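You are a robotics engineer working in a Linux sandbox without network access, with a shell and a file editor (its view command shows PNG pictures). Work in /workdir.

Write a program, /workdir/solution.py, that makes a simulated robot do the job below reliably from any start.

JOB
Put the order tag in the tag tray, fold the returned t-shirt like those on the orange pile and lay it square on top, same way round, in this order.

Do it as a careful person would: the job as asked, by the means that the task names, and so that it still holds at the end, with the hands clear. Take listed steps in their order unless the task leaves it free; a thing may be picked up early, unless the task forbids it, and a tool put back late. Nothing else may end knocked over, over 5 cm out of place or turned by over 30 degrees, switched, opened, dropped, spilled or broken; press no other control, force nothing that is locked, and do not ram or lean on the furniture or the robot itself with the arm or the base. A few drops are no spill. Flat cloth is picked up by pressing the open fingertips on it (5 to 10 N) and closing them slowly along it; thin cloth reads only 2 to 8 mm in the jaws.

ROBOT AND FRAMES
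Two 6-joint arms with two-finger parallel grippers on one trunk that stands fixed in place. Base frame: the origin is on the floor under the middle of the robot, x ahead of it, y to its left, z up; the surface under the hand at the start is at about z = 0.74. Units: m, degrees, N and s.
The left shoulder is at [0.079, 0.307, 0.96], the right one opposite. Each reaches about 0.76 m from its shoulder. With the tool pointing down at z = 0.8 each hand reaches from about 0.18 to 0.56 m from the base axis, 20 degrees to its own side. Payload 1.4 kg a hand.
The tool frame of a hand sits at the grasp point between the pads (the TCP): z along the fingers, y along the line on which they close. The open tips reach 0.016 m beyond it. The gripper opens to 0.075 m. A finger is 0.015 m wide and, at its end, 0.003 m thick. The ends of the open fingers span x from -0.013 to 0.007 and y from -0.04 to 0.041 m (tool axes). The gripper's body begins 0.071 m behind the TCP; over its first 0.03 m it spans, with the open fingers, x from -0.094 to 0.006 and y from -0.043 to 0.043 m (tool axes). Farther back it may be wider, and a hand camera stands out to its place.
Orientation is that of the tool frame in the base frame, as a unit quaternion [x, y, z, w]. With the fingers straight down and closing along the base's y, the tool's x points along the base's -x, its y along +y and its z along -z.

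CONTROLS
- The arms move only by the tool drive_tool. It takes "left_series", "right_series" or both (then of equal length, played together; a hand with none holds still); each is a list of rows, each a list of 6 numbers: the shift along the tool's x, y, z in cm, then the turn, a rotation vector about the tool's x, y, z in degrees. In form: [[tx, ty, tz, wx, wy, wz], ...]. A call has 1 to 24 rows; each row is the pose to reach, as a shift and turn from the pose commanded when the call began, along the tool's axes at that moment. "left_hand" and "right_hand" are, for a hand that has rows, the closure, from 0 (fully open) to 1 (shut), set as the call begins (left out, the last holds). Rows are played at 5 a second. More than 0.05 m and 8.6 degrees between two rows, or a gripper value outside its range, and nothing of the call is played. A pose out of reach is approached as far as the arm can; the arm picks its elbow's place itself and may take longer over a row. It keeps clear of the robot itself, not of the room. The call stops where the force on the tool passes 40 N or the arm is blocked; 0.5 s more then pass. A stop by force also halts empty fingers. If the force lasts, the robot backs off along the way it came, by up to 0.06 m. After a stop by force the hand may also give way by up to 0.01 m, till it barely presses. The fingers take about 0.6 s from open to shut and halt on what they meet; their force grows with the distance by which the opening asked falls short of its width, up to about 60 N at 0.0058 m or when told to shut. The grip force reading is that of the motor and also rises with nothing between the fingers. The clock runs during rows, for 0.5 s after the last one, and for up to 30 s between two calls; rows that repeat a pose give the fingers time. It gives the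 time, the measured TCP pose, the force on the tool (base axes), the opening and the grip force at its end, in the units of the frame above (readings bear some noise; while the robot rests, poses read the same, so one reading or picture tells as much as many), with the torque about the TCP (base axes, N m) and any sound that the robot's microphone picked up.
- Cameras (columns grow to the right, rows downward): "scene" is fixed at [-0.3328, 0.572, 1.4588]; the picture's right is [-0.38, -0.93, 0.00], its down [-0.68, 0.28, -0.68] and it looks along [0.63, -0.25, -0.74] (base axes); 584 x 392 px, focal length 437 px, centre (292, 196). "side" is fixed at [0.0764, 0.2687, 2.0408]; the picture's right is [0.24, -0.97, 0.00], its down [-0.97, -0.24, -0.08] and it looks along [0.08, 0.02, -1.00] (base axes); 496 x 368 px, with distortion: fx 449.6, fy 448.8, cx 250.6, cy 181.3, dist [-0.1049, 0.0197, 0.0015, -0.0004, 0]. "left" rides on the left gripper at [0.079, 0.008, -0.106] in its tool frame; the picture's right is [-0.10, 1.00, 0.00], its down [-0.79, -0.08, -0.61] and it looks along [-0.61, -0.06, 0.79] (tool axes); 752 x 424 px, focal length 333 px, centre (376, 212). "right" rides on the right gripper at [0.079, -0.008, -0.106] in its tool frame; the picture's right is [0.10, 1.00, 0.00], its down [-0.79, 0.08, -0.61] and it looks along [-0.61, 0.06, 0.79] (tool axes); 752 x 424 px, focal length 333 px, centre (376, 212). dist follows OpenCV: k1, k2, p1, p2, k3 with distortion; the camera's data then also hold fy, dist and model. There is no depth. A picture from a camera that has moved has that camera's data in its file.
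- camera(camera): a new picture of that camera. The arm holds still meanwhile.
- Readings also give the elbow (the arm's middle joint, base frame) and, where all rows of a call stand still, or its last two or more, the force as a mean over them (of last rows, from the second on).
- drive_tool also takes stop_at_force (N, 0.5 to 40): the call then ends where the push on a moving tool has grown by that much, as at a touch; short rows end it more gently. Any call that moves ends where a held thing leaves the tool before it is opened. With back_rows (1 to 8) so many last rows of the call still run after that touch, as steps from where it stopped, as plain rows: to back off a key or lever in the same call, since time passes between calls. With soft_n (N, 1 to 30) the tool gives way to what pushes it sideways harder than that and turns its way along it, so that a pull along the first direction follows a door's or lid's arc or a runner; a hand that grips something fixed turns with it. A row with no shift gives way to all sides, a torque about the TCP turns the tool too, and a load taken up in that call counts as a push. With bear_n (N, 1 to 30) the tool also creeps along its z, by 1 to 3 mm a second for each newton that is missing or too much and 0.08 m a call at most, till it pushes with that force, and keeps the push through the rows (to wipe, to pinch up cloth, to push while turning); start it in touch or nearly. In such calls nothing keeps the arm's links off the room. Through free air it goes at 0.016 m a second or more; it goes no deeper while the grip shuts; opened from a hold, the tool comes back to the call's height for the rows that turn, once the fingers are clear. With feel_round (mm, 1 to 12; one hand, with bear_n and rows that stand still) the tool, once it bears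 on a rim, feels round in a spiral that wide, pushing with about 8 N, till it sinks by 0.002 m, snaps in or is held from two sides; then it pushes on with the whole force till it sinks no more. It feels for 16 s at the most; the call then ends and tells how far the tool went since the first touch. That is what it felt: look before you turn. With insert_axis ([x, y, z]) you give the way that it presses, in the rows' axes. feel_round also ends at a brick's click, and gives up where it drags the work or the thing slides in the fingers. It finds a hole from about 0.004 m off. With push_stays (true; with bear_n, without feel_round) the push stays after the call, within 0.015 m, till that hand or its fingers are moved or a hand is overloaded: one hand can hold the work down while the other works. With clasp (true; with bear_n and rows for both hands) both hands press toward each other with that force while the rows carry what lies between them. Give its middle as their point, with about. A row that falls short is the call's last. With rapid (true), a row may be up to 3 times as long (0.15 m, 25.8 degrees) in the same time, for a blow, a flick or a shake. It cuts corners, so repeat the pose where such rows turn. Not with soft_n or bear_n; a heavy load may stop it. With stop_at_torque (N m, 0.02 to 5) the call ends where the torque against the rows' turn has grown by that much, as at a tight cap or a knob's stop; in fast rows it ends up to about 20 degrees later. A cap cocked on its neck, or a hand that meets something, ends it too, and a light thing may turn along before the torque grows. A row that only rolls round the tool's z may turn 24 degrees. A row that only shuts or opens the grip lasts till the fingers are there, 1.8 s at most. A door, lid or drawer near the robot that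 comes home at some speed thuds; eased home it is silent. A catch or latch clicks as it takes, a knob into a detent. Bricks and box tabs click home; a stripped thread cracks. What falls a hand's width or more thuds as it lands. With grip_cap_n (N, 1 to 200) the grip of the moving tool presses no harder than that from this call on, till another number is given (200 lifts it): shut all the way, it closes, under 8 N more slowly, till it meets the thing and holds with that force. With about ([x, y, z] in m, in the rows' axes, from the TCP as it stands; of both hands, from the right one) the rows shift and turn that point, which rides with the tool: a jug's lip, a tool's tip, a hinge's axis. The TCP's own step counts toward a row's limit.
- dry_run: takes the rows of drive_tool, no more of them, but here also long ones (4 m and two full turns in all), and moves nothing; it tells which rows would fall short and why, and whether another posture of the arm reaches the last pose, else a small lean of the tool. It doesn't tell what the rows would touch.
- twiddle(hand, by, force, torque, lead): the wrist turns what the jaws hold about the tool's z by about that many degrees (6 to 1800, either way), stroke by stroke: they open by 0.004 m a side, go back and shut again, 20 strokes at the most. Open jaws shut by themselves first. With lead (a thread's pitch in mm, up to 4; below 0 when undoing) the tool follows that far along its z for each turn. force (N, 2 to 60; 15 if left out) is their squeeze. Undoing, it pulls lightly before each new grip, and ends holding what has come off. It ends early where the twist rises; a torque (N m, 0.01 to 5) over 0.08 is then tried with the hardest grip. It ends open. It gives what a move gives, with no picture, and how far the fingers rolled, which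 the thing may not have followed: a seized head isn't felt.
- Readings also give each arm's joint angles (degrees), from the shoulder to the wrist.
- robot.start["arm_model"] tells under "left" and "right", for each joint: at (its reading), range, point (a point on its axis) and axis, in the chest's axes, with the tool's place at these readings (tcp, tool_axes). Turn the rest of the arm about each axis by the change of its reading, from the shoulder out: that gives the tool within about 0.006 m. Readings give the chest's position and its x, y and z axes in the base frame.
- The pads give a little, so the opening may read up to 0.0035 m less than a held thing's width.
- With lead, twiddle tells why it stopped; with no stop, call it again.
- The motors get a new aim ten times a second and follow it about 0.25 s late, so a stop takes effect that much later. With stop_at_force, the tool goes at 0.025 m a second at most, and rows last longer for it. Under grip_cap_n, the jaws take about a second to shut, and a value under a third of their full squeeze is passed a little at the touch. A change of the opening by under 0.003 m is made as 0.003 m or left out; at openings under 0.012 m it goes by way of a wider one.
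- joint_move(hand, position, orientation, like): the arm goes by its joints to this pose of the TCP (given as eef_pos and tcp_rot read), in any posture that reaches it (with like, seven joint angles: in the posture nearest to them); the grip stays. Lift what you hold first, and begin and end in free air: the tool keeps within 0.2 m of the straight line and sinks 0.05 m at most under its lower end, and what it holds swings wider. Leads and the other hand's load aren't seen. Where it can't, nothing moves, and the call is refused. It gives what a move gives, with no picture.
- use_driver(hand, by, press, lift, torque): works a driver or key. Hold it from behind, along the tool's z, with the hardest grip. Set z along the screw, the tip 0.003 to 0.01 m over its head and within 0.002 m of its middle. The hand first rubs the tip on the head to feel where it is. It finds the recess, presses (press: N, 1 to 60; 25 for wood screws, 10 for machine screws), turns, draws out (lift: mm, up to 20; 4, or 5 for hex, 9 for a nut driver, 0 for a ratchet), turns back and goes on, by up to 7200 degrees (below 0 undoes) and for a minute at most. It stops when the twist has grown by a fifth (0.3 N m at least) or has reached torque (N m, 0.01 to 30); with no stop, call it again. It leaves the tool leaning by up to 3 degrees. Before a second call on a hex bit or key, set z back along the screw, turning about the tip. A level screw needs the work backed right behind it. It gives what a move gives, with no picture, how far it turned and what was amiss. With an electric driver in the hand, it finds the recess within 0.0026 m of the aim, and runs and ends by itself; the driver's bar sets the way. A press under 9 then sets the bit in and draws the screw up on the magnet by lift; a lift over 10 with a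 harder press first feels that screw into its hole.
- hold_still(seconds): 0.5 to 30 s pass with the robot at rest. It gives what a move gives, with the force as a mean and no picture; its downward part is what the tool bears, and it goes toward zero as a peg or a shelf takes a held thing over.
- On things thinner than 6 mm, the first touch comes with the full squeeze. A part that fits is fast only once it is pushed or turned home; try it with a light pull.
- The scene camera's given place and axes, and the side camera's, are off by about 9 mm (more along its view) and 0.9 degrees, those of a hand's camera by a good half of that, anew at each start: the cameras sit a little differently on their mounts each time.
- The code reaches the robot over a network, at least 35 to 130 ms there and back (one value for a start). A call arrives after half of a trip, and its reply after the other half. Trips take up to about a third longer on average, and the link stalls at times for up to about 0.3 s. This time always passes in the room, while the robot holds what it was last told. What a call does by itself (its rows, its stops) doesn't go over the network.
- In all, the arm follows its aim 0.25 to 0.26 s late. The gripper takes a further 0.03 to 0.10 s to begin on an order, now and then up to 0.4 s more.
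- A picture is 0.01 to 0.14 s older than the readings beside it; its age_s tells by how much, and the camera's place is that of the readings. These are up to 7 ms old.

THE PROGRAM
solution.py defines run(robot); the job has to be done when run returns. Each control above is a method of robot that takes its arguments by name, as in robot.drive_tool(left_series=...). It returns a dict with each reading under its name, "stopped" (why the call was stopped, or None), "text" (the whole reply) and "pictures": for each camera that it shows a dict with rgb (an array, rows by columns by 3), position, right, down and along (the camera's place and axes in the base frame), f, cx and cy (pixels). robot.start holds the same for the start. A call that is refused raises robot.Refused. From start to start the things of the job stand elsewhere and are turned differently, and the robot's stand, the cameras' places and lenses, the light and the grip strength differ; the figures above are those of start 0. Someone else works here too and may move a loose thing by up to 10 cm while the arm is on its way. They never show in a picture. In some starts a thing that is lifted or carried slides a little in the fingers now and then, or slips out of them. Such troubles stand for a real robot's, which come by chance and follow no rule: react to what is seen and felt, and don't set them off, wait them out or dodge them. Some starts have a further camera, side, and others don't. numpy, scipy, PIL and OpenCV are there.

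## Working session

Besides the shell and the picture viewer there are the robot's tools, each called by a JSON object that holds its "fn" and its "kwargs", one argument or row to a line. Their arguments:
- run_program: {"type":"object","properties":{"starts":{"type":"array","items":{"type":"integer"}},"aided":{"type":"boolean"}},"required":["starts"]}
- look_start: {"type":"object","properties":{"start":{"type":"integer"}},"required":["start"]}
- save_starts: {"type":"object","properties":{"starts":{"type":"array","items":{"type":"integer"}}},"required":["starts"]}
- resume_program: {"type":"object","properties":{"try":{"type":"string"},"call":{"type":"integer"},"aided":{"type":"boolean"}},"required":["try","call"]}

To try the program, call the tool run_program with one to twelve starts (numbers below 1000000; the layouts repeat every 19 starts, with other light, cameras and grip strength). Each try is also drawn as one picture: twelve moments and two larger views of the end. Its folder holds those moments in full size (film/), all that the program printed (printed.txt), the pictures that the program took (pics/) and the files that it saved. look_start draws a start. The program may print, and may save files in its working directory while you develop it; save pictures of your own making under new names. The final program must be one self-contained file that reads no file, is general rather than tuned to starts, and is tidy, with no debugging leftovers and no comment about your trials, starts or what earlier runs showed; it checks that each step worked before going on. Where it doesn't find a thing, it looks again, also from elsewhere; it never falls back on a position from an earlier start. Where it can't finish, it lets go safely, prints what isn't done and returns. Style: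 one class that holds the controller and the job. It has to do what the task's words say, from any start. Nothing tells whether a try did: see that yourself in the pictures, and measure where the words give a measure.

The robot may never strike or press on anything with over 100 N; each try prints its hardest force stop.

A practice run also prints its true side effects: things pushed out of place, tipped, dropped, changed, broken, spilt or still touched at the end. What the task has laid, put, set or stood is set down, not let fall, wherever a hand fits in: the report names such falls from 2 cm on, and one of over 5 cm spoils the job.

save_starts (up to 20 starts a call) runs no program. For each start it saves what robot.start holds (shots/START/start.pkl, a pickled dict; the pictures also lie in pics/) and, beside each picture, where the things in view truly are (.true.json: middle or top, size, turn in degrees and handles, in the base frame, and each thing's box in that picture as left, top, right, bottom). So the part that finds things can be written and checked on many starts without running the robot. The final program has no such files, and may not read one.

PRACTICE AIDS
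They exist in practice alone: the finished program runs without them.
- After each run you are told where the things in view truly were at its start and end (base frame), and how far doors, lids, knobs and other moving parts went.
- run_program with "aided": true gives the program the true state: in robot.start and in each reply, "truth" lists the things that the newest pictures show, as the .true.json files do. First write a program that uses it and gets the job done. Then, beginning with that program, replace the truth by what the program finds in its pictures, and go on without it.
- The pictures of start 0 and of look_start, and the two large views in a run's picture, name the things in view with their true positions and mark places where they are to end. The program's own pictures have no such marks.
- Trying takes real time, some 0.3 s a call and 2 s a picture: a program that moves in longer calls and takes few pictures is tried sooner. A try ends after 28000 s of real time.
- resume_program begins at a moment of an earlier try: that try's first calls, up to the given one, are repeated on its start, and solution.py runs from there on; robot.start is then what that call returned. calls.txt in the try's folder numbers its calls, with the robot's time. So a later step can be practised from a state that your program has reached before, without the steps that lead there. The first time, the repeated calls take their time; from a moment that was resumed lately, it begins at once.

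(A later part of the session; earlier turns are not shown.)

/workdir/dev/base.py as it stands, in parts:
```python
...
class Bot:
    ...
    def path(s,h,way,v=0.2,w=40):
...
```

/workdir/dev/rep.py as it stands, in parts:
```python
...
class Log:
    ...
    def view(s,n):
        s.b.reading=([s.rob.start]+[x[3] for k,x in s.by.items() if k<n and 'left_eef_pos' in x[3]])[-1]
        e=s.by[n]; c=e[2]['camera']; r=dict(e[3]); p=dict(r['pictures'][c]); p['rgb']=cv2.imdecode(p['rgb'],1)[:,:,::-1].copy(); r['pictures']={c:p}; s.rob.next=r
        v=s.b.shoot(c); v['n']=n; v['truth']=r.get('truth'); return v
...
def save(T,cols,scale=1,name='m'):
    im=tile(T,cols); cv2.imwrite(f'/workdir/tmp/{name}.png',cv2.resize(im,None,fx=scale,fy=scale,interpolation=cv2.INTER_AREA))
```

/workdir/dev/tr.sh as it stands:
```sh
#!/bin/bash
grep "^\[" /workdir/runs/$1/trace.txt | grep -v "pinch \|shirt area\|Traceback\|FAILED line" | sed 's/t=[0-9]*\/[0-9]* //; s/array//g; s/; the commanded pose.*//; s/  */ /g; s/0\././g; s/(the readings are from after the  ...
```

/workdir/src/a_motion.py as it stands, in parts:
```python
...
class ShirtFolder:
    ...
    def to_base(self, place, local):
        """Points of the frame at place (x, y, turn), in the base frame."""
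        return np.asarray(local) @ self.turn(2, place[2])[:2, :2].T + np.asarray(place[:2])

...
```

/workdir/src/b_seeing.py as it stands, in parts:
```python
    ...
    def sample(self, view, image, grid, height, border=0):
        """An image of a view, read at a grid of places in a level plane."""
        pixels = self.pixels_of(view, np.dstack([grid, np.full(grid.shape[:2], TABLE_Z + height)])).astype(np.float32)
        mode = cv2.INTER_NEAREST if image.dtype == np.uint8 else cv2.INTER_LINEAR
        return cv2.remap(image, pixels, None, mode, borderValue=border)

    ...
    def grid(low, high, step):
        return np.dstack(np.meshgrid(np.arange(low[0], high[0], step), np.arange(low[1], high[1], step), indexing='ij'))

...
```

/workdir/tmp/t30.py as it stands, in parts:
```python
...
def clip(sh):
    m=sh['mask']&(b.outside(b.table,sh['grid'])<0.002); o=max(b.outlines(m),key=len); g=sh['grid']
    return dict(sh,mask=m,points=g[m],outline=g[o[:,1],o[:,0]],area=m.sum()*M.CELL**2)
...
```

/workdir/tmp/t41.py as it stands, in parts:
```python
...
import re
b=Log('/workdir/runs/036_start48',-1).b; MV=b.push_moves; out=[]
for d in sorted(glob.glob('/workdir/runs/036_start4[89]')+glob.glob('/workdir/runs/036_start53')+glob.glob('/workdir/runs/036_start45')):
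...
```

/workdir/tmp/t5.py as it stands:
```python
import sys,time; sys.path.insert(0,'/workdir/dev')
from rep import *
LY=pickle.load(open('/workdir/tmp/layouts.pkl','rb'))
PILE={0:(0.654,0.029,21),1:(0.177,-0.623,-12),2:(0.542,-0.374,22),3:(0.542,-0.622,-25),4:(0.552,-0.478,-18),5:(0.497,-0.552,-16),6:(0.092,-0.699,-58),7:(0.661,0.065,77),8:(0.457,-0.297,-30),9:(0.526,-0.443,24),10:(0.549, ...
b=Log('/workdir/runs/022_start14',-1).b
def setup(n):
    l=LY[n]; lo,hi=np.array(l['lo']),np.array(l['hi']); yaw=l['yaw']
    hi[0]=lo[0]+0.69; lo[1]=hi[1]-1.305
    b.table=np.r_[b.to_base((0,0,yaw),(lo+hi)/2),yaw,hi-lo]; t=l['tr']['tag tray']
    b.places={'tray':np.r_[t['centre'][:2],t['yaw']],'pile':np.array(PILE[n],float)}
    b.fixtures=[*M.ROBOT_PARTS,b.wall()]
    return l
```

```bash
cd /workdir/dev; export OMP_NUM_THREADS=1; python seq.py 036 39,44 0,9 0.0042 0.88; for n in 39 44; do ./tr.sh 036_start$n 170 | grep -v "STEP\|STOP"; done
```

```text
[85] tray from [ 6.05000e-01 -1.13000e-01 1.56212e+02] to [ .48 -.64 156.212]
[102] TRAY True [ .479 -.645 155.756] [.455, -.656, .757] 153.0
[126] grasp None
[126] fetch
[149] grasp any
[162] width .393
[162] lay .393 [ .42 -.41 45. ] .25
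[165] SHORT left cmd [ .255 -.287 .761] read [ .291 -.278 .784] 14.826 [3.5, -2.8, 1.4]
[165] SETDOWN {'left': True, 'right': True}
[169] SHORT left cmd [ .291 -.277 .837] read [ .281 -.267 .793] 5.683 [1.2, -2.4, -1.2]
[169] SHORT right cmd [ .541 -.564 .825] read [ .554 -.545 .79 ] 4.134 [-.4, -.1, -1.8]
[199] grasp ('sleeve', 'sleeve', False)
[212] width .418
[212] lay .418 [ .35 -.36 3. ] .33
[243] grasp ('sleeve', 'hem', True)
[252] SHORT left cmd [ .422 -.109 1.105] read [ .314 -.242 .813] 32.432 [-.2, -.4, .5]
[252] SHORT right cmd [ .444 -.342 1.094] read [ .511 -.384 .806] 41.096 [-1.0, -.5, .3]
[252] width None
[252] SETDOWN {'left': True, 'right': True}
[281] grasp any
[294] width .349
[294] lay .349 [ .4 -.4 45. ] .25
[300] SHORT left cmd [ .247 -.286 .837] read [ .264 -.3 .775] 52.442 [2.2, -5.8, .9]
[300] SHORT right cmd [ .488 -.553 .826] read [ .487 -.551 .764] .91 [-.8, 1.7, -.7]
[330] grasp any
[343] width .458
[343] lay .458 [ .37 -.37 37.5 ] .33
[343] SETDOWN {'left': True, 'right': True}
[343] lay .447 [ .42 -.39 52.5 ] .2
[348] SHORT left cmd [ .201 -.287 .76 ] read [ .215 -.281 .771] .812 [.3, .5, 1.3]
[348] SHORT right cmd [ .563 -.561 .754] read [ .579 -.554 .762] 3.133 [-3.6, 1.4, .7]
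[363] grasp ('hem', 'hem', True)
[376] width .29
[376] lay .29 [ .66 -.14 2. ] -.42
[395] FLAT [ 6.94000e-01 -1.37000e-01 2.00974e+02]
[469] STRIP
[481] PACKET False [ .506 -.205 17.549 .385 .185] out .019 sun None
[493] PACKET False [ .506 -.206 17.925 .384 .184] out .019 sun None
[505] PACKET False [ .506 -.205 18.021 .383 .184] out .018 sun None
[505] FAILED RuntimeError('the t-shirt is not folded neatly')
[505] SETDOWN {'left': False, 'right': False}
[527] grasp any
[537] width .16
[537] lay .16 [ .29 -.3 22.5 ] .33
[556] grasp ('sleeve', 'sleeve', False)
[571] width .327
[571] lay .327 [ .34 -.34 3. ] .33
[590] grasp ('sleeve', 'hem', True)
[603] width .346
[603] lay .346 [ .36 -.1 -15. ] .34
[603] SETDOWN {'left': True, 'right': True}
[603] lay .339 [ .42 -.39 52.5 ] .2
[606] SHORT left cmd [ .259 -.303 .762] read [ .29 -.286 .782] 15.18 [-.1, 2.3, .8]
[608] SHORT left cmd [ .29 -.286 .852] read [ .283 -.283 .78 ] 3.643 [2.5, -2.4, 1.0]
[608] SHORT right cmd [ .538 -.508 .825] read [ .553 -.487 .796] 2.811 [-2.3, 1.0, -.1]
[627] end
[81] tray from [ .62 -.138 46.123] to [ .44 -.68 46.123]
[98] TRAY True [ .44 -.68 46.28] [.434, -.675, .757] 46.0
[122] grasp None
[122] fetch
[145] grasp any
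[158] width .404
[158] lay .404 [ .45 -.43 6. ] .25
[189] grasp None
[189] fetch
[212] grasp any
[226] width .52
[226] lay .52 [ .46 -.45 6. ] .25
[226] SETDOWN {'left': True, 'right': True}
[226] lay .45 [ .46 -.39 6. ] .2
[246] grasp ('sleeve', 'sleeve', False)
[259] width .448
[259] lay .448 [ .37 -.42 37.5 ] .33
[259] SETDOWN {'left': True, 'right': True}
[259] lay .438 [ .46 -.39 6. ] .2
[279] grasp ('hem', 'sleeve', True)
[291] width .283
[291] lay .283 [ .36 -.38 37.5 ] .33
[310] grasp ('hem', 'hem', True)
[322] width .287
[322] lay .287 [ .66 -.14 2. ] -.42
[341] grasp ('sleeve', 'sleeve', False)
[353] width .378
[353] lay .378 [ .38 -.4 37.5 ] .33
[372] end
```

View /workdir/tmp/m.png

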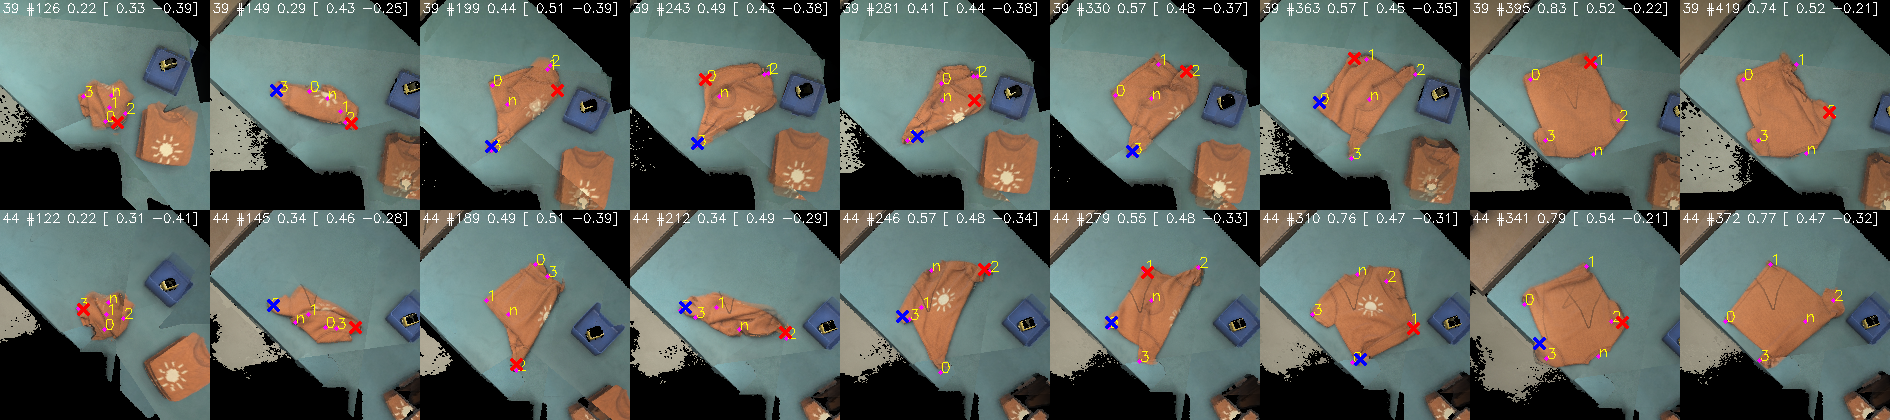

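```bash
cd /workdir/dev; export OMP_NUM_THREADS=1; cat ../tmp/t8.py | head; python ../tmp/t25.py 0 7 1 6 13 3; for d in ../runs/036_start*; do tail -n1 $d/trace.txt; done
```

```text
import sys; sys.path.insert(0,'/workdir/tmp')
from t5 import *
def synth(poly):
    grid=b.grid((-0.1,-0.9),(1.0,0.8),M.CELL); px=np.round((poly-grid[0,0])/M.CELL).astype(np.int32)[:,::-1]
    mask=cv2.fillPoly(np.zeros(grid.shape[:2],'u1'),[np.ascontiguousarray(px)],1)>0; o=max(b.outlines(mask),key=len)
    return dict(grid=grid,mask=mask,points=grid[mask],outline=grid[o[:,1],o[:,0]],middle=grid[mask].mean(0),area=mask.sum()*M.CELL**2,height=.005,print=np.zeros((0,2)))
tl=lambda p:round(np.degrees(np.arccos(-p[1][2,2])))
if __name__=='__main__':
  for n in map(int,sys.argv[1:]):
    setup(n); t=time.time(); b.places['tray']=b.parking_place('tray',b.plan_final_lay(['pile'])[1]); end=b.plan_final_lay()[1]; p=np.r_[b.to_base(end,(0.012,0)),end[2]+180]; sh=synth(b.to_base(p,M.SHIRT)); out=[]
0 -0.0027352922092203974 [  0.66   0.14 -20.  ] [ 0.47   0.326 46.     0.69   1.305]
7 -0.005378302948031217 [  0.66   0.14 -20.  ] [ 0.463  0.36  45.     0.69   1.305]
1 -0.008963332577129397 [ 0.66 -0.14 20.  ] [  0.397  -0.46  -45.      0.69    1.305]
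6 -0.016841188590829975 [ 0.66 -0.14 20.  ] [  0.391  -0.536 -42.      0.69    1.305]
13 0.006310413820648256 [0.65 0.   0.  ] [ 0.554 -0.127 -1.     0.69   1.305]
3 0.0009334198153019016 [0.67 0.   0.  ] [ 0.607 -0.149 -3.     0.69   1.305]
[742] t=876/907 end
[627] t=918/2800 end
[534] t=736/2252 end
[454] t=666/2336 end
[372] t=541/1801 end
[859] t=1066/1203 end
[621] t=905/2918 end
[724] t=988/2628 end
[665] t=979/2612 end
[654] t=940/2988 end
[951] t=1323/2882 end
[734] t=1058/2541 end
```

View /workdir/tmp/m.png

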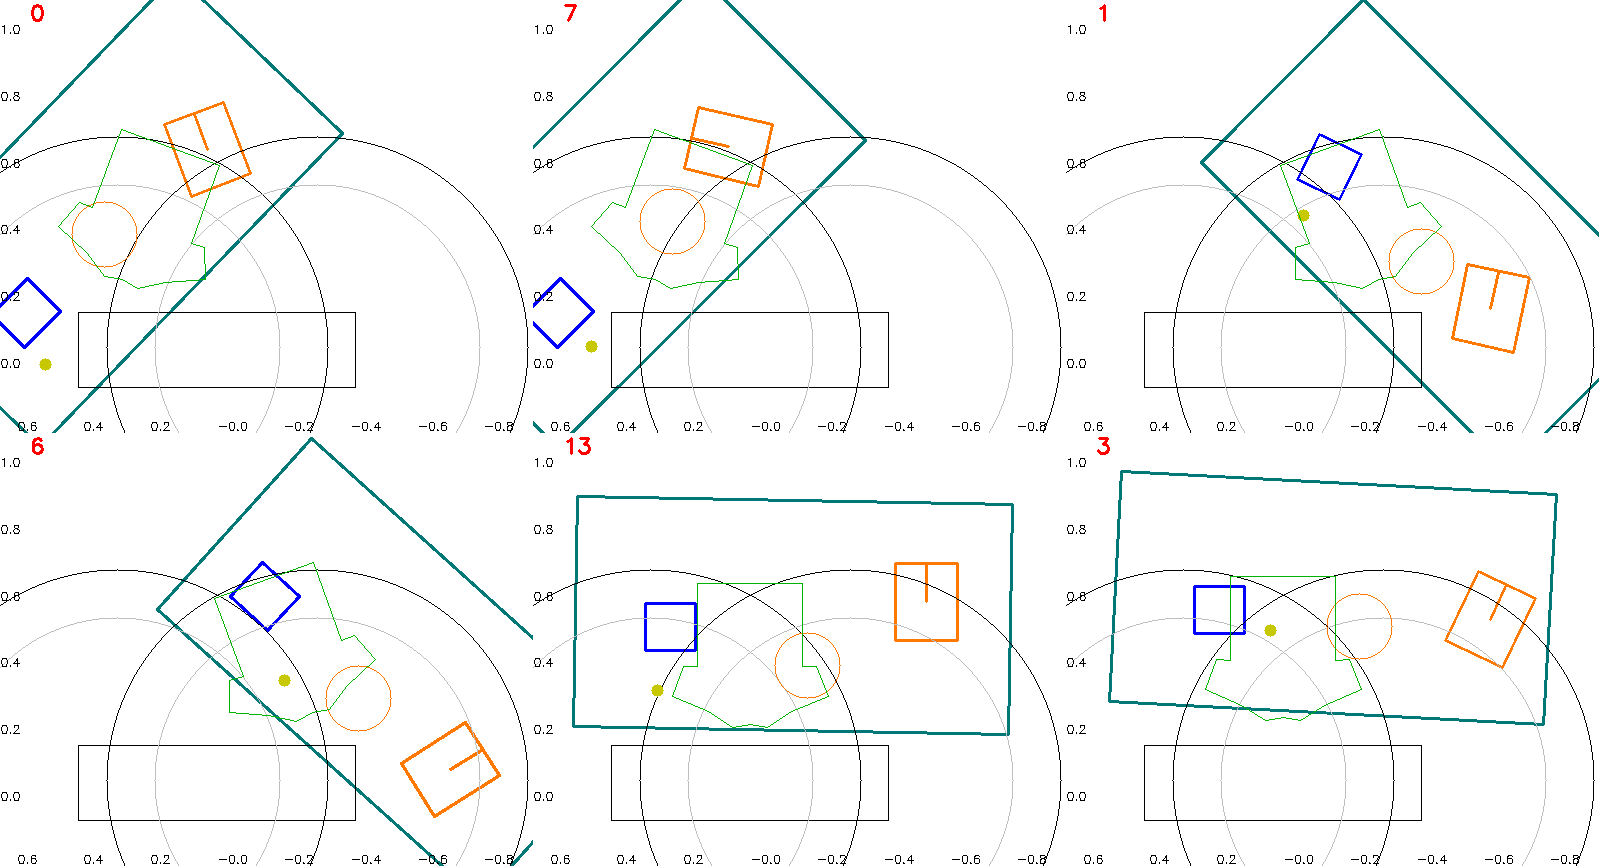

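```bash
cd /workdir/dev; export OMP_NUM_THREADS=1; cat > ../tmp/t42.py <<'E'
import sys; sys.path.insert(0,'/workdir/dev')
from rep import *
L=Log('/workdir/runs/036_start48',-1); b=L.b; T=[]
def top(n,p,h):
    v=L.view(n); G=b.to_base(p,b.grid((-.15,-.14),(.15,.14),.0006)[::-1,::-1]); im=np.ascontiguousarray(b.sample(v,v['rgb'].astype('f4'),G,h)[:,:,::-1]); im=np.clip(im*200/np.percentile(im[...,2],97),0,255).astype('u1')
    px=lambda x,y:(int((.14-y)/.0006),int((.15-x)/.0006)); cv2.rectangle(im,px(.1145,.0945),px(-.1145,-.0945),(0,255,0),1); return cv2.putText(im,str(n),(3,14),0,.5,(0,255,255),1)
N=[n for n in L.shots if 592<n<=602]; print(N)
for n in N: T.append(top(n,(.356,-.011,-.7),.06))
for n in [n for n in L.shots if 612<n<=624]: T.append(top(n,(.356,-.011,-.7),.08))
save(T,4)
E
python ../tmp/t42.py
```

```text
[595, 597, 599, 602]
```

View /workdir/tmp/m.png

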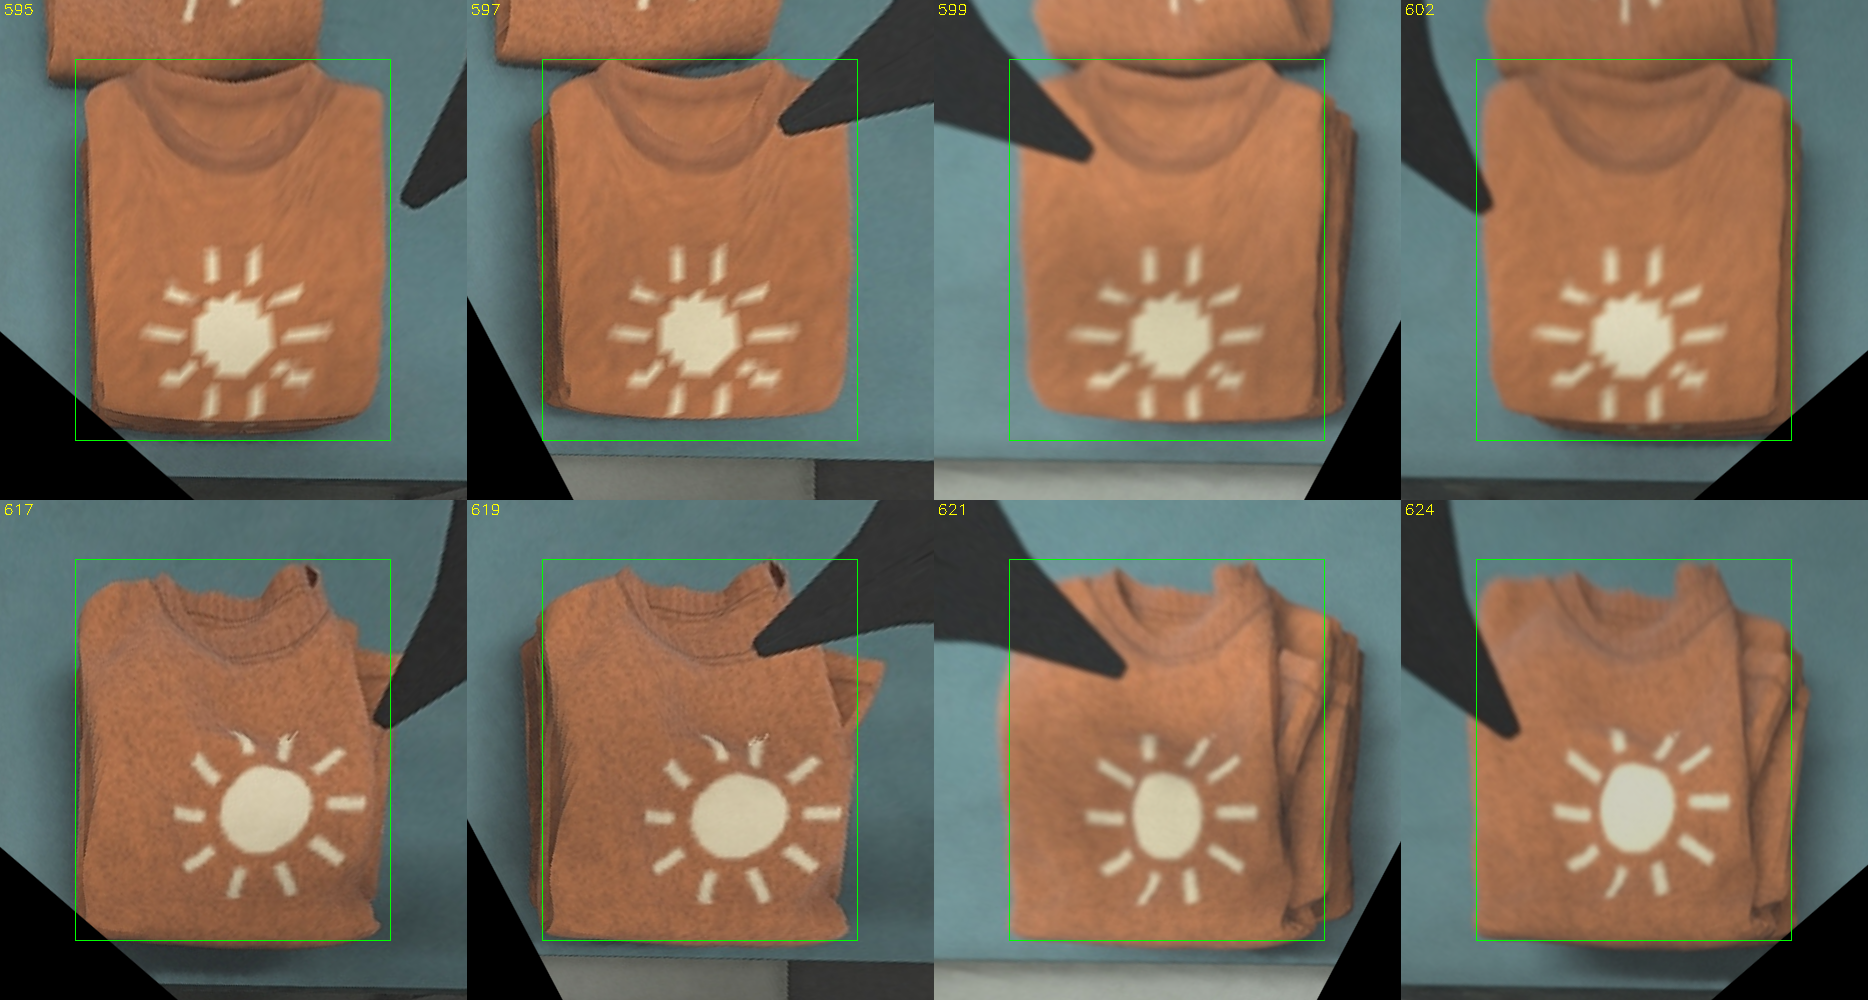

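```bash
cd /workdir/dev; export OMP_NUM_THREADS=1; python seq.py 036 42,48,49,41,46 1,11 0.0036 0.68; grep -n "FOLD_AT =\|crease - \|crease)" ../src_v6/*.py | cut -c1-200
```

```text
../src_v6/a_motion.py:52:FOLD_AT = 0.0915  # from the middle line to the folded sides
../src_v6/e_fold.py:30:    def mirrored(self, shirt, place, side, along, crease):
../src_v6/e_fold.py:36:        return edge + 0.011 * inward, self.to_base(place, (along, side * (2 * crease - across + 0.014)))
../src_v6/e_fold.py:38:    def flaps(self, shirt, place, side, crease):
../src_v6/e_fold.py:43:            found.append([self.mirrored(shirt, place, side, hem + inset, crease - 0.004) for inset in (0.025, 0.045, 0.07)])
../src_v6/e_fold.py:47:            found.append([self.mirrored(shirt, place, side, max(widest - inset, hem + 0.03), crease) for inset in (0, 0.02, 0.04)])
../src_v6/e_fold.py:69:                flaps = self.flaps(shirt, place, side, crease)
```

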